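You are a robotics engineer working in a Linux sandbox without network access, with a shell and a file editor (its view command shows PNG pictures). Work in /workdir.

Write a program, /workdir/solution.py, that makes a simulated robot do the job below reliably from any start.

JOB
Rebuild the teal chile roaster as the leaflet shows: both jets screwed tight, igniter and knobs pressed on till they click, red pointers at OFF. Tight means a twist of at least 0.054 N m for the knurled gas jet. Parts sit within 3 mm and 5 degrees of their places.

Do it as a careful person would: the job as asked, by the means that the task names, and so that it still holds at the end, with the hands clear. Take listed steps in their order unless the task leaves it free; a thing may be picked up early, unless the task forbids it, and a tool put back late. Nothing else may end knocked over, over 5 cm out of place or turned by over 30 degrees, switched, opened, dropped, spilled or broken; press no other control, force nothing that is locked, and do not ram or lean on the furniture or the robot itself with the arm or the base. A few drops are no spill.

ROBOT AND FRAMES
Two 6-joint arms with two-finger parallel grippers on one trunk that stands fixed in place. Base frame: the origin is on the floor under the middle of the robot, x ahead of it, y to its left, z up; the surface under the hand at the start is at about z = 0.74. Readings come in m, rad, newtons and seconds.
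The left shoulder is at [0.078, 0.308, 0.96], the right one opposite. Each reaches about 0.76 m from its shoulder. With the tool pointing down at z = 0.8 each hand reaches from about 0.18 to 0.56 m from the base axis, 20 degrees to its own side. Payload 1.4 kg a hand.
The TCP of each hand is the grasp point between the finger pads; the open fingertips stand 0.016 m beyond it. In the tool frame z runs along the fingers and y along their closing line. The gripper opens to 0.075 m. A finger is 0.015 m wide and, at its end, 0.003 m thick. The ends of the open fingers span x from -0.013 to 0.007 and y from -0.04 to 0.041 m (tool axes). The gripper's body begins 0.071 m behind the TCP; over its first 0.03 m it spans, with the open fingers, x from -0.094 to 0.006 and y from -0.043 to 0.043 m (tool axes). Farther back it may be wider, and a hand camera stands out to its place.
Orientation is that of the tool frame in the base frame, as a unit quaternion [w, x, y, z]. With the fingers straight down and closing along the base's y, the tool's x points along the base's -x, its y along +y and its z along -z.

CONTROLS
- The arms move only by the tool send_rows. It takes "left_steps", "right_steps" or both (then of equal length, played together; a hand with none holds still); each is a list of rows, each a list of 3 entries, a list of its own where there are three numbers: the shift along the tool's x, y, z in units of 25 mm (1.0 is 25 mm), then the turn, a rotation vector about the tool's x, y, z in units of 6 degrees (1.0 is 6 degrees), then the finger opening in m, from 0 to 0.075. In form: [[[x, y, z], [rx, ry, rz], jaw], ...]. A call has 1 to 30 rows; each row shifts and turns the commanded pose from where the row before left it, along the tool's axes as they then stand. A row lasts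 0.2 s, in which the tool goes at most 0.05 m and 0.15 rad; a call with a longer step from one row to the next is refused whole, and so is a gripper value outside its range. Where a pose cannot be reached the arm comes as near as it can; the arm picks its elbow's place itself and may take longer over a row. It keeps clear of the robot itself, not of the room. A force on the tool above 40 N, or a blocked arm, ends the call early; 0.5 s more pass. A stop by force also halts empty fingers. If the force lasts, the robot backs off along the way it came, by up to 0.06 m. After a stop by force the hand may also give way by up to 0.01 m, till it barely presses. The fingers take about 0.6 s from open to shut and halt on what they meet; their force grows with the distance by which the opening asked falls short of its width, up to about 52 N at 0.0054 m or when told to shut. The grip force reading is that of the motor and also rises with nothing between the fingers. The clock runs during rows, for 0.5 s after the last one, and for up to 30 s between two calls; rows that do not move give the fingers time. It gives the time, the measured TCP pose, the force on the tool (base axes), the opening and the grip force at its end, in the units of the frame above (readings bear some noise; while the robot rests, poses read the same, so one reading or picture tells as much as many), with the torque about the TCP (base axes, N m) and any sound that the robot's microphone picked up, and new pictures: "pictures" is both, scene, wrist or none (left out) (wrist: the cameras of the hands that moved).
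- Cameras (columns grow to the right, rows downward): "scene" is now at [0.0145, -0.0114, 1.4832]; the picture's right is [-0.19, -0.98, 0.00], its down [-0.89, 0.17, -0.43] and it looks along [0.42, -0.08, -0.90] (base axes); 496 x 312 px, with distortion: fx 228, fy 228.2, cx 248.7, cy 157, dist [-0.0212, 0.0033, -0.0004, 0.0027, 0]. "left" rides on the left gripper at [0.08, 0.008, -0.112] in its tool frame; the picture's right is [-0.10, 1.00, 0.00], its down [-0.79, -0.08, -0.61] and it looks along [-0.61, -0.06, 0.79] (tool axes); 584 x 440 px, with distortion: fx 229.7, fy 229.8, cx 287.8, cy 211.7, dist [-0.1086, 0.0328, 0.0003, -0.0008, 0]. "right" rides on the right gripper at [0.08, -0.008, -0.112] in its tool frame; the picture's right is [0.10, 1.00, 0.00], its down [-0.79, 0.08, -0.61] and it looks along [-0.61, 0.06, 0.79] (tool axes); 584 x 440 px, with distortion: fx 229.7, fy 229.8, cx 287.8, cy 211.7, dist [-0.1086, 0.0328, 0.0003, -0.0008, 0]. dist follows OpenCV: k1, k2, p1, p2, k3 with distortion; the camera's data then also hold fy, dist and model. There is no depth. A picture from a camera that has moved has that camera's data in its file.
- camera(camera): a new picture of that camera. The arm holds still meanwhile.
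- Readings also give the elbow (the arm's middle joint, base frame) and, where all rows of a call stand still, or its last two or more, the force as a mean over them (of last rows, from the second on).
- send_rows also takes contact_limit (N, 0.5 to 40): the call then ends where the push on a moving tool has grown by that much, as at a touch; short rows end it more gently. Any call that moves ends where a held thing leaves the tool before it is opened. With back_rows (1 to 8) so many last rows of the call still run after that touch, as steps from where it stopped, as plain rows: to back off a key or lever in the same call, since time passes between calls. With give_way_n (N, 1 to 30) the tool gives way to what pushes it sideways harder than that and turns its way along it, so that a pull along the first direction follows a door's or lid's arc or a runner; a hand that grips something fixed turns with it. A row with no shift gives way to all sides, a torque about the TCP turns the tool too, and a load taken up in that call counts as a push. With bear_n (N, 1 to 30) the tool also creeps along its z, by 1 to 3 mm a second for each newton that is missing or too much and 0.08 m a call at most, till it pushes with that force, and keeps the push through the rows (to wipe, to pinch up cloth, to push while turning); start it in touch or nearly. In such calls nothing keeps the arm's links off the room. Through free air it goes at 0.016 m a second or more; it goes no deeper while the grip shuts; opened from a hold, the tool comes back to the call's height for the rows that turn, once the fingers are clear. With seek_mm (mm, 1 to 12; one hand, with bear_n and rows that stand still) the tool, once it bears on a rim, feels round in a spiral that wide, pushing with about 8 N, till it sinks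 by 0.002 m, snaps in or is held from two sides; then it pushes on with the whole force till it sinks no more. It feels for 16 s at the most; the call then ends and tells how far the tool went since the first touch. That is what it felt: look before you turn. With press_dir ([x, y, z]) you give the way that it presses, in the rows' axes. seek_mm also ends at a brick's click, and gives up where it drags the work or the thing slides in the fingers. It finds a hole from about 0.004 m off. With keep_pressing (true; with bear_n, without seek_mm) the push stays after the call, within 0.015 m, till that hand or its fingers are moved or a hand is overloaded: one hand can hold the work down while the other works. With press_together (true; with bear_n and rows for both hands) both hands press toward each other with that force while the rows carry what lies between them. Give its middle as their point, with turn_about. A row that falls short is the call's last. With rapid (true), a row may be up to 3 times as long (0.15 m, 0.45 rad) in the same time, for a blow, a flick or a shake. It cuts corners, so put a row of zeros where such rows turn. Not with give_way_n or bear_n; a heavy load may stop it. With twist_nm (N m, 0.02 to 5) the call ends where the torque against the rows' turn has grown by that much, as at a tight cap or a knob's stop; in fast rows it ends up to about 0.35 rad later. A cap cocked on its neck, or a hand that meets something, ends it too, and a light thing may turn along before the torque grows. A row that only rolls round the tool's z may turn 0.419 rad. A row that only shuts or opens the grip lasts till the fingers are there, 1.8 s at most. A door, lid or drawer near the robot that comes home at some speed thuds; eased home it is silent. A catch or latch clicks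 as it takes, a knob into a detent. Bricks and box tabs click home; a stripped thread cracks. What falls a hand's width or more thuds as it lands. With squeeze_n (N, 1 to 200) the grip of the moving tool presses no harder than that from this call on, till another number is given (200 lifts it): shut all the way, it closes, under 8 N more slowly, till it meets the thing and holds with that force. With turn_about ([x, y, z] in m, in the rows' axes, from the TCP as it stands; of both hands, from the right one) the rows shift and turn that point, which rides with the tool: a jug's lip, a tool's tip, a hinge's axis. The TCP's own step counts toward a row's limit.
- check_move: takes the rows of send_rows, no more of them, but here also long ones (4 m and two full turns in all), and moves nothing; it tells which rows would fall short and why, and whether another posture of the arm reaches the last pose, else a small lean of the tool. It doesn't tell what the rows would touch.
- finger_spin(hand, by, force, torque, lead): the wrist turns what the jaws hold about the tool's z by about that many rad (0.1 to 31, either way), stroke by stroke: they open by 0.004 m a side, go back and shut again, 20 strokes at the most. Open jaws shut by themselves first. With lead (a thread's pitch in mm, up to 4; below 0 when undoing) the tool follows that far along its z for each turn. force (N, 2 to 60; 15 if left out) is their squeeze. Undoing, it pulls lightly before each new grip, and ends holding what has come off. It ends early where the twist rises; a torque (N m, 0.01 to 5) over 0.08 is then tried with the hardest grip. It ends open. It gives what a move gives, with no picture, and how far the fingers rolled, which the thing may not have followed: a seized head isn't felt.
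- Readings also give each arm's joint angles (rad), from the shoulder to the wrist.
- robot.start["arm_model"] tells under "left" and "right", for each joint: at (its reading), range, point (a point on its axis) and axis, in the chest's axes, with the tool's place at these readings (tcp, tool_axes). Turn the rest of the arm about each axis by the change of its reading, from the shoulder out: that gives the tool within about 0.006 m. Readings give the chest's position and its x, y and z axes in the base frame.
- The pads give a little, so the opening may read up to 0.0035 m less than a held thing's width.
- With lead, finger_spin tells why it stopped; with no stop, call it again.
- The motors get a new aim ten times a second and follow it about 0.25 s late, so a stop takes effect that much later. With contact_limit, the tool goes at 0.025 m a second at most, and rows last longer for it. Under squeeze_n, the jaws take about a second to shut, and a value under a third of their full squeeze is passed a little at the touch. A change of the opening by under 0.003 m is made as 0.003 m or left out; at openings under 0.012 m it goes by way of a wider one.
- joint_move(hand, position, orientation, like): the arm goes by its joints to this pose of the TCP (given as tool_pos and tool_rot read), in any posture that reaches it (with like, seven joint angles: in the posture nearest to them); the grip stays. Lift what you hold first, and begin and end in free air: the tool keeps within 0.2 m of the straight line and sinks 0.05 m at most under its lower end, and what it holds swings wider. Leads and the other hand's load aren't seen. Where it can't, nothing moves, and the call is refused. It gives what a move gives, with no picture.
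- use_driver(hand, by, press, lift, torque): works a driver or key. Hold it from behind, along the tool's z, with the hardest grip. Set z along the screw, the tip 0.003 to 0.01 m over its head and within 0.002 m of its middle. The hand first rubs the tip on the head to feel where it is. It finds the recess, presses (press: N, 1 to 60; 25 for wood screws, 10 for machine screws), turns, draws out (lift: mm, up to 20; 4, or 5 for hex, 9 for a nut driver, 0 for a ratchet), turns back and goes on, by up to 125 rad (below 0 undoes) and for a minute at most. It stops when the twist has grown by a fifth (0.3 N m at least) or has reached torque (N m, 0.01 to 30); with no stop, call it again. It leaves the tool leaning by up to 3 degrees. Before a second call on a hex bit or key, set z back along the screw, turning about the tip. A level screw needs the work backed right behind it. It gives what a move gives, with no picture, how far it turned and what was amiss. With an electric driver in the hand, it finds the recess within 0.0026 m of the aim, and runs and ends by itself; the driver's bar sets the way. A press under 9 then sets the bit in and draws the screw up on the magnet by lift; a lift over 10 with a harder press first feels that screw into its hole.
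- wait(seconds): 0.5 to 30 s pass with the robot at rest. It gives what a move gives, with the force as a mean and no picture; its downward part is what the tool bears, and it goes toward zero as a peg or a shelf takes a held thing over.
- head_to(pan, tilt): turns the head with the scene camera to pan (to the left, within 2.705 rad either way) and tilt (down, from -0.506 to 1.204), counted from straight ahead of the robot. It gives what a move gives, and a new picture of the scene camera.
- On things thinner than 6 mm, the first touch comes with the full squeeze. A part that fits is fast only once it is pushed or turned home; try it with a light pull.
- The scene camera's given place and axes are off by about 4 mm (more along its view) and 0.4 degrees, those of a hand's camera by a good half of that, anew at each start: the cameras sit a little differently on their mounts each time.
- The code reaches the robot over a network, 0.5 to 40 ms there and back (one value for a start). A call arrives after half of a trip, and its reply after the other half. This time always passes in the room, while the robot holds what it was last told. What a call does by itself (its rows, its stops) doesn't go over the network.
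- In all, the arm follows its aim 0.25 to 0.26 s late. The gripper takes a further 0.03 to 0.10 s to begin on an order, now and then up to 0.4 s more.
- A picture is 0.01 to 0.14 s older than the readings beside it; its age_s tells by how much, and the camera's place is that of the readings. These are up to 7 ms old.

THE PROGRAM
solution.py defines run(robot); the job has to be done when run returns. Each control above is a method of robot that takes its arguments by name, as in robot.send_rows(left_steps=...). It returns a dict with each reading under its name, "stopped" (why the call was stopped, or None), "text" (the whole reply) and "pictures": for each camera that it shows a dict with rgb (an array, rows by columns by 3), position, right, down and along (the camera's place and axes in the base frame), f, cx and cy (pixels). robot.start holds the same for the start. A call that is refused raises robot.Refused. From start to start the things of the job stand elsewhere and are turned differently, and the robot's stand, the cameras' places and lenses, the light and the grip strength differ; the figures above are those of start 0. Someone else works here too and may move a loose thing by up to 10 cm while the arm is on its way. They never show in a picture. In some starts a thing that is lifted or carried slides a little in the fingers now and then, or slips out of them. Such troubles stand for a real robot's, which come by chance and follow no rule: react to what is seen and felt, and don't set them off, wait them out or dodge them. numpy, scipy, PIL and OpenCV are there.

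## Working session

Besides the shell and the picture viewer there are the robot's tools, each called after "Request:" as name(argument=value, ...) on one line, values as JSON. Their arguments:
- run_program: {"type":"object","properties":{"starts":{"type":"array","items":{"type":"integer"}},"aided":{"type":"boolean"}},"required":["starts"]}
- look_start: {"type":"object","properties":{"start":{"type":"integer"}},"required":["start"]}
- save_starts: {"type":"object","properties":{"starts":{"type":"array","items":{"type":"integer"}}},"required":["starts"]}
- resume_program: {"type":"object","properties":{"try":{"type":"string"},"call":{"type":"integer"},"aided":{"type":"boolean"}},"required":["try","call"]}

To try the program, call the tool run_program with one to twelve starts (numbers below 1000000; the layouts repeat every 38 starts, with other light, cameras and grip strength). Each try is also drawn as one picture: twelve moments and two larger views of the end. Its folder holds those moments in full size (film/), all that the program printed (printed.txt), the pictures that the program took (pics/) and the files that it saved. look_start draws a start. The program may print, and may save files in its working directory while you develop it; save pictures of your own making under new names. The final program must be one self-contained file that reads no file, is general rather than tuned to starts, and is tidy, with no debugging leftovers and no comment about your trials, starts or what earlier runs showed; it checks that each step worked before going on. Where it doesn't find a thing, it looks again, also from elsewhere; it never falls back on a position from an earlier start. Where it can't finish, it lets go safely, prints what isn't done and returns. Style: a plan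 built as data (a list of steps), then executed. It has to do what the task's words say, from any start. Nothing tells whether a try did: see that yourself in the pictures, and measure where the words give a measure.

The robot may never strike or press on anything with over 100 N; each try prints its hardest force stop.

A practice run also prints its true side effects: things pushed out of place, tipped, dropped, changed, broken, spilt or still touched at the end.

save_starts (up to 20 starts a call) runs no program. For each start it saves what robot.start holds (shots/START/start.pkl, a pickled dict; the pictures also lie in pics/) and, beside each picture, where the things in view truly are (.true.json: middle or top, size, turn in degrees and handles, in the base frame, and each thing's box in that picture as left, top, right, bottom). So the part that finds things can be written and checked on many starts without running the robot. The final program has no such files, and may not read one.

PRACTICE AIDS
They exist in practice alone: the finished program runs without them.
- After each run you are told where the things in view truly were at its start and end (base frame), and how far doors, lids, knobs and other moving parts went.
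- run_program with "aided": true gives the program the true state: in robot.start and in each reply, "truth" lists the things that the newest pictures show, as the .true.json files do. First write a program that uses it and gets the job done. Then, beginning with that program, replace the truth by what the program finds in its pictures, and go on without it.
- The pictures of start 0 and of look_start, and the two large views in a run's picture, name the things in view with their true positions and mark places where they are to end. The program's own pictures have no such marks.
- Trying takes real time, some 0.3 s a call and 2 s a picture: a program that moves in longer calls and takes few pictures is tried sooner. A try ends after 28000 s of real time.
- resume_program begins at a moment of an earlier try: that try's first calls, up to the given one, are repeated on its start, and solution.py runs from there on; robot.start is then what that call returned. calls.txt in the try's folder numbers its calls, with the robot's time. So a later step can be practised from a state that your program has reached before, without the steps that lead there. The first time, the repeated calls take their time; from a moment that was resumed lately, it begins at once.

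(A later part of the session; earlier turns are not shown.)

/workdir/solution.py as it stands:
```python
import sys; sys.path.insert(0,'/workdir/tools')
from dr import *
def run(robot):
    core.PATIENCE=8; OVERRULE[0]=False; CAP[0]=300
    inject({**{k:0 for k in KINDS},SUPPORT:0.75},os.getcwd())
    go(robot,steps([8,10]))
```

```bash
cd /workdir; ls; wc -l src/*; cat tools/build.py; cat tools/h_full.py; cat tools/dr.py
```

```text
pics
runs
shots
solution.py
src
src_046
src_049
src_054
src_055
src_055pre
src_old
start0
tools
v
     4 src/05_dev.py
    95 src/10_geometry.py
    55 src/20_arm.py
   182 src/30_solids.py
   205 src/40_vision.py
    88 src/50_roaster.py
    77 src/51_hand.py
   146 src/52_models.py
   191 src/54_parts.py
    87 src/60_calibration.py
   199 src/70_arm.py
   495 src/80_bench.py
   142 src/82_route.py
   559 src/84_skills.py
    31 src/90_plan.py
    84 src/95_run.py
  2640 total
import glob,sys
src=''.join(open(f).read() for f in sorted(glob.glob('/workdir/src/*.py')))
open('/workdir/tools/core.py','w').write(src)
if 'final' in sys.argv: open('/workdir/solution.py','w').write(src.rstrip()+'\n')
print(src.count('\n'),'lines')
import sys; sys.path.insert(0,'/workdir/tools')
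from dr import *
def run(robot):
    core.PATIENCE=6; OVERRULE[0]=False; CAP[0]=420
    go(robot,steps(range(15)))
"""logging harness around core.run for practice runs"""
import sys; sys.path.insert(0,'/workdir/tools')
from dv import *
import dv, core, traceback
LOG=[None]; BENCH=[None]; T0=time.time()
def say(*a):
    print(f'#{REC[0].n} t{REC[0].t:.0f}',*a,file=LOG[0],flush=True)
DEADLINE=[1e9]; CAP=[None]
class Overtime(Exception): pass
class Rec2(Rec):
    def __getattr__(s,name):
        if name.startswith('_'): raise AttributeError(name)
        if name=='Refused': return s._r.Refused
        def f(**k):
            if s.t>DEADLINE[0]: DEADLINE[0]=1e9; raise Overtime()
            try: r=getattr(s._r,name)(**k)
            except s._r.Refused as e: s.n+=1; say('REFUSED',name,str(e)[:300]); raise
            s.n+=1; s.log.append((name,{a:b for a,b in k.items() if 'steps' not in a},{a:b for a,b in r.items() if a not in('pictures','text')})); s.t=r.get('time_s',s.t)
            if r.get('truth') is not None and r.get('pictures'): s.truth=r['truth']
            extra=' | '.join(l for l in r['text'].split('\n') if l.strip() and not l.startswith(('left_','right_','chest','time_s','head pan','left joints','right joints','stops so far')))
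            if extra and name not in('camera','head_to') or r.get('stopped'): say('   **',name,extra[:300])
            return r
        return f
NAMES={getattr(core,v).name:k for k,v in KINDNAMES.items()}
def middle(kind): return np.r_[(36,0) if kind is SCREEN else ((kind.surface.min(0)+kind.surface.max(0))/2)[:2],HEIGHT[kind.name]/2]
def versus(kind,pose):
    c=carry(pose,middle(kind)); ts=[t for t in REC[0].truth if t['name']==NAMES[kind.name]]
    if not ts: return ''
    t=min(ts,key=lambda t:norm(1000*np.array(t['centre'])-c)); p=1000*np.array(t['centre'])
    out='| err %s'%(c-p)
    R=[x for x in REC[0].truth if x['name']=='chile roaster']
    if R:
        R=true_roaster(R); l=carry(inv(R),p)
        if abs(l[0]+32)<150 and abs(l[1])<130: out+=' rel %s true %s'%(carry(inv(BENCH[0].roaster),c)-l,l-(0,0,middle(kind)[2]))
    out+=' tilt %.0f'%t['tilt']
    if kind.symmetry!=ROUND: out+=' dyaw %.1f'%wrap(yaw_of(pose)-yaw_of(part_pose(t)),180)
    return out
def show(x):
    return fmt(x) if isinstance(x,np.ndarray) and x.shape==(4,4) else fmtw(x) if isinstance(x,np.ndarray) and x.shape==(6,) else '%.2f'%x if isinstance(x,float) else x
PICS={}
def keep(tag,shot,pose):
    rec=REC[0]
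    if id(shot.rgb) not in PICS: PICS[id(shot.rgb)]=(shot.rgb,cv2.imencode('.jpg',shot.rgb,[cv2.IMWRITE_JPEG_QUALITY,97,cv2.IMWRITE_JPEG_SAMPLING_FACTOR,cv2.IMWRITE_JPEG_SAMPLING_FACTOR_444])[1])
    rec.notes.append(dict(tag=tag,n=rec.n,jpg=PICS[id(shot.rgb)][1],pic=dict(f=shot.focal[0],fy=shot.focal[1],cx=shot.centre[0],cy=shot.centre[1],dist=shot.dist),cam=shot.pose.copy(),
        bodies=[(shape_name(s),p) for s,p in shot.bodies if shape_name(s) is not None],pose=pose,truth=rec.truth,roaster=BENCH[0].roaster,width=[a.width for a in BENCH[0].arms]))
    for k in list(PICS)[:-3]: del PICS[k]
def shape_name(s):
    if s is CAMERA_BODY: return 'camera'
    for m in (*KINDS,*LANDMARKS):
        if m.shape is s: return m.name
    return next((w for w in range(-5,82) if hand_shape(w) is s),None)
def named(n): return CAMERA_BODY if n=='camera' else hand_shape(n) if isinstance(n,int) else next(m for m in (*KINDS,*LANDMARKS) if m.name==n).shape
def reshot(n): return Shot(dict(n['pic'],rgb=cv2.imdecode(n['jpg'],1)),n['cam'],[(named(s),p) for s,p in n['bodies']])
def _note(tag,*a):
    if len(a)>=3 and isinstance(a[2],Fit):
        shot,model,fit=a[:3]
        if fit.pose is None: return say(tag,'none')
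        if tag.startswith('sight') and (fit.count<60 or (model is not ROASTER and fit.score<0.42)): return
        if tag.startswith('stock') and fit.score<0.3: return
        extra=versus(model,fit.pose) if isinstance(model,Kind) else ''
        R=[x for x in REC[0].truth if x['name']=='chile roaster']
        if model is ROASTER and R: extra='| err '+fmtw(twist(BENCH[0].roaster,true_roaster(R)))
        say(tag,*([] if tag.startswith('sight') else [fmt(fit.pose)]),'s%.2f n%d'%(fit.score,fit.count),*map(show,a[3:]),extra); keep(tag,shot,fit.pose)
    elif tag=='study':
        shots,kind,merit,pose=a; say('study',kind.name,fmt(pose),'%.2f'%merit,versus(kind,pose))
        for sh in shots: keep('study '+kind.name,sh,pose)
    elif tag in('poised','lowered'):
        b,arm,station,x=a; say(tag,fmtw(twist(inv(b.roaster)@arm.pose@arm.held,station)),show(x),'w%.1f'%arm.width,'bend %.2f'%arm.q[2])
    else: say(tag,*map(show,a))
def _safe(*a):
    try: _note(*a)
    except Exception as e: say('NOTE FAILED',a[0],repr(e))
core.note=_safe
_Bench=core.Bench
def go(robot,body=None,state=None):
    LOG[0]=open('log.txt','w')
    class B(_Bench):
        def __new__(cls,r):
            if state:
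                b=pickle.load(open(glob.glob('/workdir/runs/'+state)[0],'rb')); b.robot._r=robot; REC[0]=b.robot
            else: b=_Bench(r)
            BENCH[0]=b; return b
    REC[0]=Rec2(robot); core.Bench=B
    persist=core.persist
    def logged(bench,work,*a):
        say('=====',work.__name__,*[s.name for s in a],'real %.0f cpu %.0f'%(time.time()-T0,time.process_time())); DEADLINE[0]=REC[0].t+CAP[0] if CAP[0] else 1e9; return persist(bench,work,*a)
    core.persist=logged
    try:
        if body: body(B(REC[0]))
        else: core.run(REC[0])
    except Exception as e: print('CRASH',repr(e)[:100]); traceback.print_exc(file=LOG[0])
    finally:
        say('end real %.0f cpu %.0f'%(time.time()-T0,time.process_time())); pickle.dump(REC[0].notes,open('notes.pkl','wb')); pickle.dump(REC[0].log[1:],open('log.pkl','wb'))
HEIGHT={'gas jet':16,'igniter':32,'burner body':43,'large flame ring':14,'large flame cover':12,'small flame ring':14,'small flame cover':14,'pan support':77,'gas knob':28,'roasting screen':36}
def truly(step):
    k=step.kind; m=middle(k).copy(); m[2]=HEIGHT[k.name]/2; R=[x for x in REC[0].truth if x['name']=='chile roaster']
    ts=[t for t in REC[0].truth if t['name']==NAMES[k.name]]
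    if not R or not ts: return None
    offs=[(carry(inv(true_roaster(R)),1000*np.array(t['centre']))-carry(step.seat,m),t['tilt']) for t in ts]
    return min(offs,key=lambda o:norm(o[0]))
_confirm=core.confirm
OVERRULE=[False]
def confirm2(bench,arm,step,part):
    try: _confirm(bench,arm,step,part); ok=True
    except Trouble as e: ok=False; err=e
    t=truly(step)
    if t is not None:
        good=norm(t[0][:2])<3.3 and abs(t[0][2])<2.5 and t[1]<5
        say('verdict',ok,good,t[0],t[1])
        if good and not ok and OVERRULE[0]:
            if part in bench.loose: bench.loose.remove(part)
            bench.fitted.append(step); return
    if not ok: raise err
core.confirm=confirm2
def steps(ks):
    def body(b):
        for work in (get_bearings,bring_roaster,Bench.survey_parts): core.persist(b,work)
        for k in ks:
            try:
                core.persist(b,do_step,PLAN[k])
            except (Trouble,Overtime) as e:
                say('TROUBLE GIVEN UP',repr(e))
                if isinstance(e,Overtime): core.recover(b,e)
                try: core.persist(b,stand_back)
                except (Trouble,Overtime) as e: say('TROUBLE STUCK',repr(e)); return
                if 2<k<8 or k<2:
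                    pass
        core.persist(b,stand_back)
    return body
# injected drops
DROP=[None]; import random
def inject(chance,seed):
    rng=random.Random(seed); pick=core.pick; done=set(); plain=Rec2.__getattr__
    def pick2(bench,route):
        key=len(bench.fitted); close=core.close_on
        def close2(*a):
            r=close(*a)
            if key not in done and rng.random()<chance.get(route.kind,0.6): DROP[0]=[route.arm,rng.randint(4,25)]
            done.add(key); return r
        core.close_on=close2
        try: pick(bench,route)
        finally: core.close_on=close
    core.pick=pick2
    def send_rows(s,**k):
        call=plain(s,'send_rows'); d=DROP[0]
        if d and not d[0].load: DROP[0]=d=None
        if not d or d[0].side+'_steps' not in k: return call(**k)
        arm=d[0]; key=arm.side+'_steps'; rows=k[key]
        if len(rows)<=d[1]: d[1]-=len(rows); return call(**k)
        DROP[0]=None; n=min(d[1],26); still=[[0,0,0],[0,0,0]]; jaw=min(0.075,(arm.width+14)/1000)
        r=call(**{key:rows[:n]+[[*row[:2],jaw] for row in (rows[n:n+2]+[still,still,still])[:3]]})
        say('INJECTED',arm.load.kind.name,fmt(arm.pose),'->',np.array(r[arm.side+'_tool_pos'])*1000)
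        r=call(**{key:[[*still,0.0]]})
        with suppress(s.Refused): r=plain(s,'joint_move')(hand=arm.side,position=r[arm.side+'_tool_pos'],orientation=r[arm.side+'_tool_rot'],like=r[arm.side+'_joint angles'])
        return dict(r,stopped='the held thing left the tool (injected)')
    Rec2.send_rows=send_rows
_stock=core.Bench.take_stock
def stock2(self,arm,shot):
    if any(self.traces.values()):
        keep('search',shot,np.eye(4)); REC[0].notes[-1]['missing']=[k.name for k in KINDS if self.missing(k)]
        for k in KINDS:
            if self.missing(k):
                known=[carry(p,middle(k)) for s,p in self.bodies() if s is k.shape]
                for t in REC[0].truth:
                    if t['name']==NAMES[k.name] and all(norm(1000*np.array(t['centre'])-c)>15 for c in known): say('missing',k.name,'truly',1000*np.array(t['centre']),t['yaw'],t['tilt'])
    return _stock(self,arm,shot)
core.Bench.take_stock=stock2
```

```bash
cd /workdir; cat src/80_bench.py
```

```text
# --------------------------------------------------------------- the bench

TABLE_PLACES = grid((490, 0), (330, 570), 3).reshape(-1, 3)
LEFTWARD, RIGHTWARD, FORWARD, DOWNWARD = (0.3, 0.8, -1), (0.3, -0.8, -1), (0.9, 0, -1), (0, 0, -1)    # looks
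ARMS_APART = 155.0    # the robot keeps the middles of its arms about so far from each other
VIEW_ATTITUDES = np.array([hand_pose((0, 0, 0), yaw, lean) @ at(0, 0, 0, roll)
                           for yaw in range(-75, 76, 25) for lean in range(0, 61, 5)
                           for roll in range(-90, 91, 30)])


class Bench:
    """Both arms, and what their cameras have told about the things on the table."""

    def __init__(self, robot):
        self.robot, self.calibration = robot, Calibration()
        self.arms = [Arm(robot, side, self.calibration) for side in SHOULDER]
        self.loose = []     # parts that lie about
        self.fitted = []    # steps whose parts sit on their seats
        self.rejected = []  # steps whose parts sat badly or lay out of reach, once for each time
        self.traces = {kind: [] for kind in KINDS}    # where parts were lost sight of
        self.unsought = set()    # kinds that have not been looked for since
        self.cleared = []        # places where the search in hand has found no part after all
        self.surveyed = False    # whether the roaster has been looked for since it was last seen

    @property
    def roaster(self):
        return self.calibration.place(ROASTER)

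    @property
    def carrier(self):
        """The arm that holds a part, if any does."""
        return next((arm for arm in self.arms if arm.load), None)

    def fixtures(self, without=None):
        return ([(landmark.shape, self.calibration.place(landmark)) for landmark in LANDMARKS]
                + [(step.kind.shape, self.roaster @ step.seat) for step in self.fitted
                   if step is not without])

    def bodies(self, without=None):
        poses = {part: part.pose for part in self.loose}
        poses.update({arm.load: arm.pose @ arm.held for arm in self.arms if arm.load})
        return self.fixtures(without) + [(part.kind.shape, pose) for part, pose in poses.items()
                                         if part is not without]

    def around(self, arm, without=None):
        """What lies in an arm's view or way. That includes the other hand while it holds something."""
        return self.bodies(without) + self.busy_hand(self.other(arm))

    def busy_hand(self, arm):
        return [(hand_shape(round(arm.width)), arm.pose), (CAMERA_BODY, arm.pose)] if arm.load else []

    def relief(self, without=None, arm=None):
        bodies = self.around(arm, arm.load) if arm else self.bodies(without)
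        return Relief([*bodies, (KEEP_OUT, self.calibration.place(BOARD))])

    def lying(self, kind):
        return [part for part in self.loose if part.kind is kind]

    def free_seats(self, kind):
        return [self.roaster @ step.seat for step in PLAN
                if step.kind is kind and step not in self.fitted]

    def homes(self, kind):
        return [self.calibration.place(STAND) @ home for home in kind.homes]

    def other(self, arm):
        return self.arms[arm is self.arms[0]]

    def nearer_arm(self, point):
        return min(self.arms, key=lambda arm: norm(point - SHOULDER[arm.side]))

    # Moving the cameras

    def park(self, arm):
        pose = hand_pose((250, 450 * arm.sign, 960), 40 * arm.sign, 10)
        if norm(arm.pose[:3, 3] - pose[:3, 3]) > 60:
            arm.follow(arm.way_to(pose, self.relief(arm=arm)))

    def move(self, arm, pose):
        self.park(self.other(arm))
        arm.follow(arm.way_to(pose, self.relief(arm=arm)))

    def viewpoints(self, arm, point, distance, direction):
        """Poses from which the hand camera sees a point past the fingers, about so, the best first."""
        other, attitudes = self.other(arm), at(0, 0, 0, arm.heading(point)) @ VIEW_ATTITUDES
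        sights = attitudes[:, :3, :3] @ (-0.27, 0, 0.96)
        slant = np.degrees(np.arccos(np.clip(sights @ direction / norm(direction), -1, 1)))
        slant += 60 * (cast(self.busy_hand(other), point, -sights)[1] == FINGER)
        backs = np.arange(0, 121, 30)[:, None]
        poses = np.array([attitudes] * len(backs))
        poses[..., :3, 3] = point - (distance + backs[..., None]) * sights - poses[..., :3, :3] @ arm.mount[:3, 3]
        cost = (slant + 0.15 * backs + 3 * arm.strain(poses) + 3 * norm(arm.angles(poses) - arm.q)).ravel()
        poses = poses.reshape(-1, 4, 4)[cost < np.inf]
        cost = cost[cost < np.inf]
        cost[self.relief(arm=arm).clearance(poses, arm.outline(), 22) < 20] = np.inf
        if other.load:
            gap = norm(skeleton(arm.side, poses)[:, :, None] - skeleton(other.side, other.pose)).min((1, 2))
            cost += np.interp(gap - ARMS_APART, (0, 45), (45, 0), left=np.inf)
        return poses[best_apart(carry(poses, np.array([(0, 0, -150)]))[:, 0], -cost, 35, 12)]

    def look(self, arm, point, distance, direction=DOWNWARD):
        """Take a picture of a point. If the other arm is loaded it stays, and this one goes back the same way."""
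        if not arm.load:
            arm.jaw = 75.0
        if not (guest := self.other(arm).load):
            self.park(self.other(arm))
        for pose in self.viewpoints(arm, point, distance, np.array(direction)):
            path = [arm.command, *arm.way_to(pose, self.relief(arm=arm))]
            if not guest or arm.can_follow(path):
                arm.follow(path)
                arm.play([arm.command])
                shot = self.shoot(arm)
                if guest:
                    arm.follow(path[::-1])
                return shot
        raise Unseen("no view of the place can be reached")

    def shoot(self, arm):
        """Take a picture, and by the landmarks in it correct the calibration and the places of things."""
        shot, place = arm.shoot(self.around(arm)), self.calibration.place
        before = {landmark: place(landmark) for landmark in LANDMARKS}
        shot.landmarks = [landmark for landmark in LANDMARKS if self.sight(arm, shot, landmark)]
        self.surveyed &= ROASTER not in shot.landmarks
        for part in self.loose:
            nearest = min(LANDMARKS, key=lambda landmark: norm((before[landmark] - part.pose)[:3, 3]))
            part.pose = place(nearest) @ inv(before[nearest]) @ part.pose
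        arm.locate(shot, self.around(arm))
        return shot

    # Landmarks

    def sight(self, arm, shot, landmark, reach=0):
        """Measure a landmark where it is expected, or up to so far from there."""
        calibration = self.calibration
        calibration.doubt(landmark, 0.15, 0.04)
        expected = calibration.place(landmark)
        H = calibration.sensitivity(arm.side, arm.q, expected[:3, 3], landmark)
        doubt = calibration.spread(H)
        try:
            fits = [fit_edges(shot, landmark, expected, 4 * doubt, (6, 4, 2, 2))]
            if fits[0].score < 0.65:
                fits += [fit_edges(shot, landmark, expected, 4 * doubt, (16, 12, 8, 6, 4, 2, 2))]
            if reach and fits[-1].score < 0.55:
                fits += [fit_edges(shot, landmark, guess, 4 * doubt + spread(10, 1, 0.2, 3),
                                   (10, 8, 6, 4, 3, 2, 2))
                         for guess in landmark.candidates(shot, expected, reach, reach / 10,
                                                          range(-9, 10, 3), 5)]
        except Unseen:
            return False
        fit = max(fits, key=lambda fit: fit.score)
        seen = twist(fit.pose, expected)
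        surprise = seen @ inv(doubt) @ seen
        note("sight " + landmark.name, shot, landmark, fit, seen, surprise)
        if fit.count < 60 or fit.score < np.interp(surprise, (8, 15, 30, 31), (0.32, 0.42, 0.42, 0.55)):
            return False
        if surprise > 30:
            calibration.doubt(landmark, norm(seen[:2]), abs(np.degrees(seen[5])))
        calibration.update(H, seen, fit.information / (4 if landmark is ROASTER else 16))
        arm.locate(shot, self.around(arm))
        return True

    def survey_roaster(self, arm):
        for distance, direction in ((240, DOWNWARD), (320, DOWNWARD), (220, FORWARD)):
            shot = self.look(arm, carry(self.roaster, (-30, 0, 0)), distance, direction)
            if ROASTER in shot.landmarks or self.sight(arm, shot, ROASTER, 55):
                self.surveyed = True
                return
        self.find_landmarks()
        raise Trouble("the roaster was not where it had been")

    def find_landmarks(self):
        """Find the roaster, the board and the stand with the head's camera."""
        for arm in self.arms:
            self.park(arm)
        missing = list(LANDMARKS)
        for pan, tilt in ((0, 0.95), (0.35, 0.85), (-0.35, 0.85)):
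            picture = self.robot.head_to(pan=pan, tilt=tilt)["pictures"]["scene"]
            shot = Shot(picture, camera_pose(picture))
            for landmark in list(missing):
                fit = overview(shot, landmark)
                note("overview " + landmark.name, shot, landmark, fit)
                if fit.score > 0.35:
                    self.calibration.put(landmark, fit.pose, 8, 1.5)
                    missing.remove(landmark)
            if not missing:
                return
        raise Trouble(f"the {missing[0].name} is not in sight")

    def place_lens(self, arm):
        """Measure where the hand camera sits, by its own fingers over the bare table."""
        for y in (300, 360, 240):
            self.move(arm, hand_pose((320, y * arm.sign, 910), -90 * arm.sign))
            shot, hand = arm.shoot([]), arm.pose
            fit = fit_edges(shot, Fingers(arm.width), hand, spread(3, 3, 0.01, 0.01), (10, 6, 4, 2, 2))
            note("fingers", shot, None, fit, (inv(fit.pose) @ hand)[:3, 3])
            if fit.score > 0.55:
                arm.lens_shift += (inv(fit.pose) @ hand)[:3, 3]
                return
        raise Trouble(f"the {arm.side} fingers can't be made out")

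    # Parts

    def rest(self, kind, pose):
        """The pose in which a part would lie about here, and whether it would lie level."""
        seats = [seat for seat in self.free_seats(kind) if abs(seat[2, 3] - pose[2, 3]) < 3]
        for home in self.homes(kind) + seats:
            if norm(home[:2, 3] - pose[:2, 3]) < 6 and pose[2, 2] > 0.98:
                return at(*pose[:2, 3], home[2, 3], yaw_of(pose)), True
        if (rest := kind.rest_like(pose)) is not None:
            ground, placed, under = Relief(self.fixtures()), pose @ inv(rest), carry(rest, kind.surface)
            high = ground.height(carry(placed, under[under[:, 2] < 2])).max()
            borne = ground.height(circle(placed[:3, 3], 4, 3)).min() > high - 1
            if borne and abs(high - placed[2, 3]) < 5 and tilt_of(placed) < kind.lean + 2:
                return at(*placed[:2, 3], high, yaw_of(placed)) @ rest, True
        return self.grounded(kind, pose), False

    def grounded(self, kind, pose):
        """A pose brought into touch with the table or the board, if it lies in them or just above."""
        points = carry(pose, kind.surface)
        floor = Relief(self.fixtures()).height(points + circle((0, 0, 0), 3, 3)[:, None, :3]).min(0)
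        rise = (np.minimum(floor, TABLE + BOARD_TOP) - points[:, 2]).max()
        return raised(pose, rise if rise > -6 else 0)

    def examine(self, arm, shot, kind, pose):
        """Fit a part to a picture, starting from about this pose."""
        def fit(pose, reaches, aslant):
            pose, level = (self.grounded(kind, pose), False) if aslant else self.rest(kind, pose)
            doubt = spread(6, 0.5, 0.5, 8) if level else spread(6, 3, 8, 8)
            return fit_edges(shot, kind, pose, doubt + arm.spread_at(pose[:3, 3]), reaches)

        def turned_fit(pose, aslant):
            pose = kind.best_turn(shot, fit(pose, (9, 6, 4, 3, 2), aslant).pose)[0]
            return fit(pose, (9, 5, 3, 2, 2) if kind is SCREEN else (3, 2, 2), aslant)

        first = turned_fit(pose, False)
        if 0.25 < first.score < 0.6 and (second := turned_fit(first.pose, True)).score > first.score + 0.15:
            return second
        return first

    def remeasure(self, arm, shot, part):
        """Fit a known part anew, or forget it if the picture does not show it there."""
        fit = best_nearby(lambda pose: self.examine(arm, shot, part.kind, pose), part.pose)
        note("again " + part.kind.name, shot, part.kind, fit)
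        if fit.score > (0.3 if norm((fit.pose - part.pose)[:3, 3]) < 4 else 0.45):
            part.pose = self.rest(part.kind, fit.pose)[0]
        elif fit.count:
            self.forget(part)
        return fit

    def forget(self, part):
        self.loose.remove(part)
        self.lose(part.kind, part.pose)

    def lose(self, kind, pose):
        self.traces[kind].append(pose)
        self.unsought.add(kind)

    def missing(self, kind):
        there = self.loose + self.fitted + [arm.load for arm in self.arms if arm.load]
        return kind.count - sum(thing.kind is kind for thing in there)

    def take_stock(self, arm, shot):
        """Measure the known parts in a picture anew, and look for those that are missing."""
        shot.blank(self.fixtures())
        for part in [part for part in self.loose if part.kind.in_view(shot, part.pose, 20)]:
            self.remeasure(arm, shot, part)
        arm.locate(shot, self.bodies())
        shot.blank(self.bodies())
        for kind in KINDS:
            # The roaster's top is full of fittings, so it is searched only for what was lost up there.
            lost_high = any(trace[2, 3] > ROASTER.level - 20 for trace in self.traces[kind])
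            seats = [seat @ at(0, 0, 0, turn) for seat in self.free_seats(kind)
                     for turn in {0, *kind.spare_turns} if lost_high]
            self.admit(arm, shot, kind, self.homes(kind) + seats + self.traces[kind][-1:])
            if self.missing(kind):
                places = self.open_places(shot)
                places = places[lost_high | (places[:, 2] < ROASTER.level - 20)]
                self.admit(arm, shot, kind, [guess for rest in kind.rests[:1 if kind is JET else None] for guess in
                                             kind.guesses(shot, headings(rest, ROUND, 15), places, 4)])
                if kind is SCREEN and lost_high and self.missing(kind):
                    self.admit(arm, shot, kind, screen_guesses(shot))

    def open_places(self, shot):
        """Places in a picture where no known part lies. The leaflet behind the board is left out."""
        places = TABLE_PLACES[TABLE_PLACES[:, 0] < self.calibration.place(BOARD)[0, 3] + 175]
        places[:, 2] = Relief(self.fixtures()).height(places)
        places = places[(self.relief().height(places) == places[:, 2]) & (norm(places - shot.eye) < 420)]
        return places[shot.inside(shot.project(places))]

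    def admit(self, arm, shot, kind, guesses):
        """Take on the missing parts that a picture shows near these guesses, the clearest first."""
        def evidence(fit):
            return fit.score + kind.likeness(shot, fit.pose)[0]

        fits = [self.examine(arm, shot, kind, kind.best_turn(shot, guess)[0]) for guess in guesses
                if self.missing(kind) and kind.in_view(shot, guess)]
        for fit in sorted(fits, key=evidence, reverse=True):
            note("stock " + kind.name, shot, kind, fit, evidence(fit))
            new = all(norm((pose - fit.pose)[:3, 3]) > 10
                      for pose in [part.pose for part in self.lying(kind)] + self.cleared)
            clear = (fit.score > 0.45 and evidence(fit) > kind.enough) or (fit.score > 0.6 and fit.count > 100)
            if new and clear and self.missing(kind) and kind.best_turn(shot, fit.pose)[1]:
                self.loose.append(part := Part(kind, self.rest(kind, fit.pose)[0]))
                homes = self.homes(kind)
                if self.traces[kind] or (homes and all(norm((fit.pose - home)[:3, 3]) > 6 for home in homes)):
                    part.doubt()
                arm.locate(shot, self.bodies())
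                shot.blank([(kind.shape, fit.pose)])

    def survey_parts(self):
        for landmark, x in ((STAND, -20), (STAND, 160), (BOARD, -110), (BOARD, 70)):
            point = carry(self.calibration.place(landmark), (x, 0, 10))
            arm = self.nearer_arm(point)
            self.take_stock(arm, self.look(arm, point, 260))

    def search(self, kind):
        """The loose parts of a kind. Look where one was lost and, if none is known, all over the table."""
        self.study_doubtful(kind)
        near = [self.roaster, *self.traces[kind]][-1][:3, 3] * (1, 1, 0)
        points = grid((460, 0), (220, 420), (220, 210)).reshape(-1, 3)
        points = np.array([near, *sorted(points, key=lambda point: norm(point - near))])
        points[:, 2] = np.maximum(TABLE + 20, Relief(self.fixtures()).height(points, kind.radius // 2))
        self.cleared = []
        for point in points:
            if self.lying(kind) and not (kind in self.unsought and self.missing(kind)):
                break
            arm = self.nearer_arm(point)
            self.take_stock(arm, shot := self.look(arm, point, 260 + kind.radius / 4))
            self.unsought.discard(kind)
            self.study_doubtful(kind)
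            if kind.slab and self.traces[kind] and self.missing(kind):
                self.suspect(shot, kind, near)
                self.study_doubtful(kind)
        self.cleared = []
        self.unsought.discard(kind)
        if not self.lying(kind):
            self.lose(kind, self.roaster)
            raise Trouble(f"no {kind.name} is to be found")
        return self.lying(kind)

    def suspect(self, shot, kind, near):
        """Suppose a part that lies aslant at the nearest patch of its colour that nothing else explains."""
        places = self.open_places(shot)
        patches = cv2.blur(shot.likeness[kind.slab.colour] * shot.unhidden, (7, 7))
        places = places[shot.sample(patches, shot.project(places + (0, 0, 12))[:, None])[:, 0] > 0.6]
        for pose in self.cleared:
            places = places[norm(places - pose[:3, 3]) > 60]
        if len(places):
            self.loose.append(Part(kind, frame(places[norm(places - near).argmin()]) @ kind.rests[0], doubtful=True))

    def study_doubtful(self, kind):
        for part in self.lying(kind):
            if part.doubtful:
                self.study(part)

    def study(self, part):
        """Tell from three sides how a part lies, or that it is not there."""
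        kind, arm = part.kind, self.nearer_arm(part.pose[:3, 3])
        point, shots = carry(part.pose, kind.surface.mean(0)), []
        for direction in (LEFTWARD, RIGHTWARD, FORWARD):
            shots.append(self.look(arm, point, 128 + 2 * kind.radius, direction))
            shots[-1].blank([body for body in self.bodies(without=part) if body[0] is not LARGE_COVER.shape])
        if kind.slab:
            merit, pose = likeliest_slant(kind, shots, part.pose, self.relief(without=part))
            pose = self.rest(kind, pose)[0]
        else:
            holders = [pose[:3, 3] for pose in self.homes(kind) + self.free_seats(kind)]
            merit, pose = likeliest_rest(kind, shots, point, holders, Relief(self.fixtures()))
        note("study", shots, kind, merit, pose)
        if merit > (1.1 if kind.slab else 0.65):
            part.pose, part.doubtful = pose, False
        else:
            self.cleared.append(part.pose)
            self.forget(part)

    def inspect(self, arm, kind, pose, directions, doubt=spread(3, 3, 4, 5)):
        """Measure a part at the roaster from some sides. Gives its pose there, if it was seen."""
        seen = False
        for direction in directions:
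            middle = carry(self.roaster @ pose, kind.surface.mean(0))
            shot = self.look(arm, middle, 150 + kind.radius, direction)
            guess = self.roaster @ pose
            fit = best_nearby(lambda start: fit_edges(shot, kind, guess, doubt, (8, 5, 3, 2, 2), start), guess)
            note("inspect " + kind.name, shot, kind, fit)
            if fit.score > 0.4:
                pose, seen = inv(self.roaster) @ fit.pose, True
                doubt = inv(inv(doubt) + fit.information / 4) + spread(0.4, 0.4, 0.4, 0.4)
        return pose if seen else None


def best_nearby(fit_from, pose):
    """The fit from a pose or, if that one is poor, from a little to the side if that is better."""
    fit = fit_from(pose)
    if fit.score > 0.7:
        return fit
    others = [fit_from(at(*shift, 0) @ pose) for shift in ((5, 0), (-5, 0), (0, 5), (0, -5))]
    return max([fit, *others], key=lambda other: other.score + 0.05 * (other is fit))


def knurls(shot, pose):
    """How clearly a picture shows lines along a jet's axis, from -1 to 1."""
    lines = [segment((x, y, 2), (x, y, 10), 1.5) for x, y, *_ in circle((0, 0, 0), JET.shape[0].outer, 1)]
    edges = np.vstack(lines)
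    outward, edges = edges[:, :3] * (1, 1, 0) @ pose[:3, :3].T, carry_edges(pose, edges)
    sight = shot.eye - edges[:, :3]
    edges = edges[((outward * sight).sum(1) > 0.45 * norm(outward) * norm(sight)) & shot.sees(edges[:, :3], JET.shape)]
    if len(edges) < 10:
        return 0.0
    pixels, normals = edge_normals(shot, edges)
    pairs = (np.stack([pixels - 0.7 * way, pixels + 0.7 * way], 1) for way in (normals, normals[:, ::-1] * (1, -1)))
    across, along = (np.ptp(shot.sample(shot.bands[..., BLACK], pair), axis=1).mean() for pair in pairs)
    return (across - along) / (across + along + 0.01)


def pin(shot, pose):
    """The share of the igniter's pin that a picture shows as brass."""
    points = carry(pose, IGNITER.cores[BRASS])
    return np.mean(shot.likeness_at(BRASS, points[None])[0] * shot.sees(points, IGNITER.shape, pose, slack=7))


def likeliest_slant(kind, shots, guess, ground):
    """The merit and the pose of a flat part that suits all pictures best, at any slant around a guess."""
    options = []
    for pose in (guess, *kind.slab.guesses(shots, carry(guess, kind.surface.mean(0)))):
        for _ in range(2):
            pose, fits = fit_views(shots, kind, pose, spread(2.5, 2.5, 4, 4))
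        if kind is SMALL_RING and pose[2, 2] < 0:
            pose = pose @ frame((0, 0, HOOP.z0 + HOOP.z1), (np.pi, 0, 0))
        gap = 0 if kind is SUPPORT else min(7, abs(ground.clearance(pose, kind.surface, 0)))
        options.append((np.mean([fit.score for fit in fits]) + kind.slab.merits(shots, pose[None])[0] - 0.03 * gap,
                        pose))
    return max(options, key=lambda option: option[0])


def likeliest_rest(kind, shots, point, holders, ground):
    """The merit and the pose of a jet or the igniter that suits all pictures best, near a point or in a holder."""
    places = grid(point[:2], 30, 1.5).reshape(-1, 3)
    places[:, 2] = ground.height(places)
    ways = [(rest, np.vstack([places, *holders])) for rest in kind.rests]
    if kind is JET and (propped := ground.height(places, 9) > places[:, 2] + 2).any():
        ways.append((PROPPED, places[propped]))
    options, body = [], Model(kind.name, kind.shape[:2]) if kind is JET else kind
    for rest, places in ways:
        for attitude in headings(rest, kind.symmetry, 15):
            likeness = np.mean([body.likeness(shot, attitude, places) for shot in shots], 0)
            pose = frame(places[likeness.argmax()]) @ attitude
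            fits = [fit_edges(shot, kind, pose, spread(2, 0.7, 0.7, 5), (6, 4, 2, 2)) for shot in shots]
            sign = np.mean([(knurls if kind is JET else pin)(shot, fit.pose) for shot, fit in zip(shots, fits)])
            merit = (0.4 * likeness.max() + np.mean([fit.score for fit in fits]) + 0.07 * (rest is UPRIGHT)
                     + (max(0, sign - 0.15) if kind is JET else min(3 * sign, 0.6)))
            options.append((merit, nudge(pose, np.mean([twist(fit.pose, pose) for fit in fits], 0))))
    return max(options, key=lambda option: option[0])


def rim_contrast(shot, poses):
    """How well a smooth grey band shows along the screen's rim, for each of many poses."""
    def change(other):
        return np.minimum(abs(outer - other).sum(-1), 0.5)

    ring = circle((0, 0, 4), 1, 0.13)[:, :3]
    inner, outer, beyond = (shot.sample(shot.bands, shot.project(carry(poses, ring * (r, r, 1))))[..., [BLACK, METAL]]
                            for r in (95.5, 99, 105))
    grey, seen = shot.likeness_at(METAL, carry(poses, ring * (97.5, 97.5, 1)))
    merit = 0.3 * grey + seen * (change(beyond) - change(inner) - change(np.roll(outer, 1, 1)))
    return merit.sum(1) / np.maximum(seen.sum(1), 0.6 * len(ring))


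def screen_guesses(shot):
    """Poses of the screen at any height and slant above the table. Its handle is found first."""
    rays = TABLE_PLACES[::2] + (0, 0, TABLE) - shot.eye
    places = np.vstack([shot.eye + rays * (z - shot.eye[2]) / rays[:, 2:] for z in (770, 830, 890)])
    fits = [fit_edges(shot, HANDLE, guess, spread(15, 25, 10, 10), (10, 8, 6, 4, 2, 2))
            for guess in HANDLE.guesses(shot, headings(UPRIGHT, 180, 15), places, 5)]
    handle = max(fits, key=lambda fit: fit.score, default=None)
    if handle is None or handle.score < 0.55:
        return []
    angles = itertools.product([*range(-6, 7, 2), *range(174, 187, 2)], range(-40, 41, 2), range(-32, 33, 4))
    poses = np.array([np.eye(4)] * len(angles := np.array(list(angles)) + (yaw_of(handle.pose), 0, 0)))
    poses[:, :3, :3] = Rotation.from_euler("ZYX", angles, degrees=True).as_matrix()
    poses = np.vstack([frame(shot.eye + share * (handle.pose[:3, 3] - shot.eye)) @ poses @ inv(HANDLE_PLACE)
                       for share in (0.96, 1, 1.04)])
    return list(poses[best_apart(poses[:, :3, 3], rim_contrast(shot, poses), 10, 5)])


def overview(shot, landmark):
    """The best fit of a landmark anywhere in a picture of the whole table."""
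    fits = [Fit(None, 0.0, 0, None)]
    for yaw in (0, 180) if landmark is ROASTER else (0,):
        middle = at(520, 0, landmark.level, yaw)
        for rough in landmark.candidates(shot, middle, (200, 420), 12, (-5, 5), 2):
            fits += [fit_edges(shot, landmark, guess, spread(10, 2, 0.5, 5), (6, 4, 3, 2, 2))
                     for guess in landmark.candidates(shot, rough, 16, 4, range(-15, 16, 3), 1)]
    return max(fits, key=lambda fit: fit.score)
```

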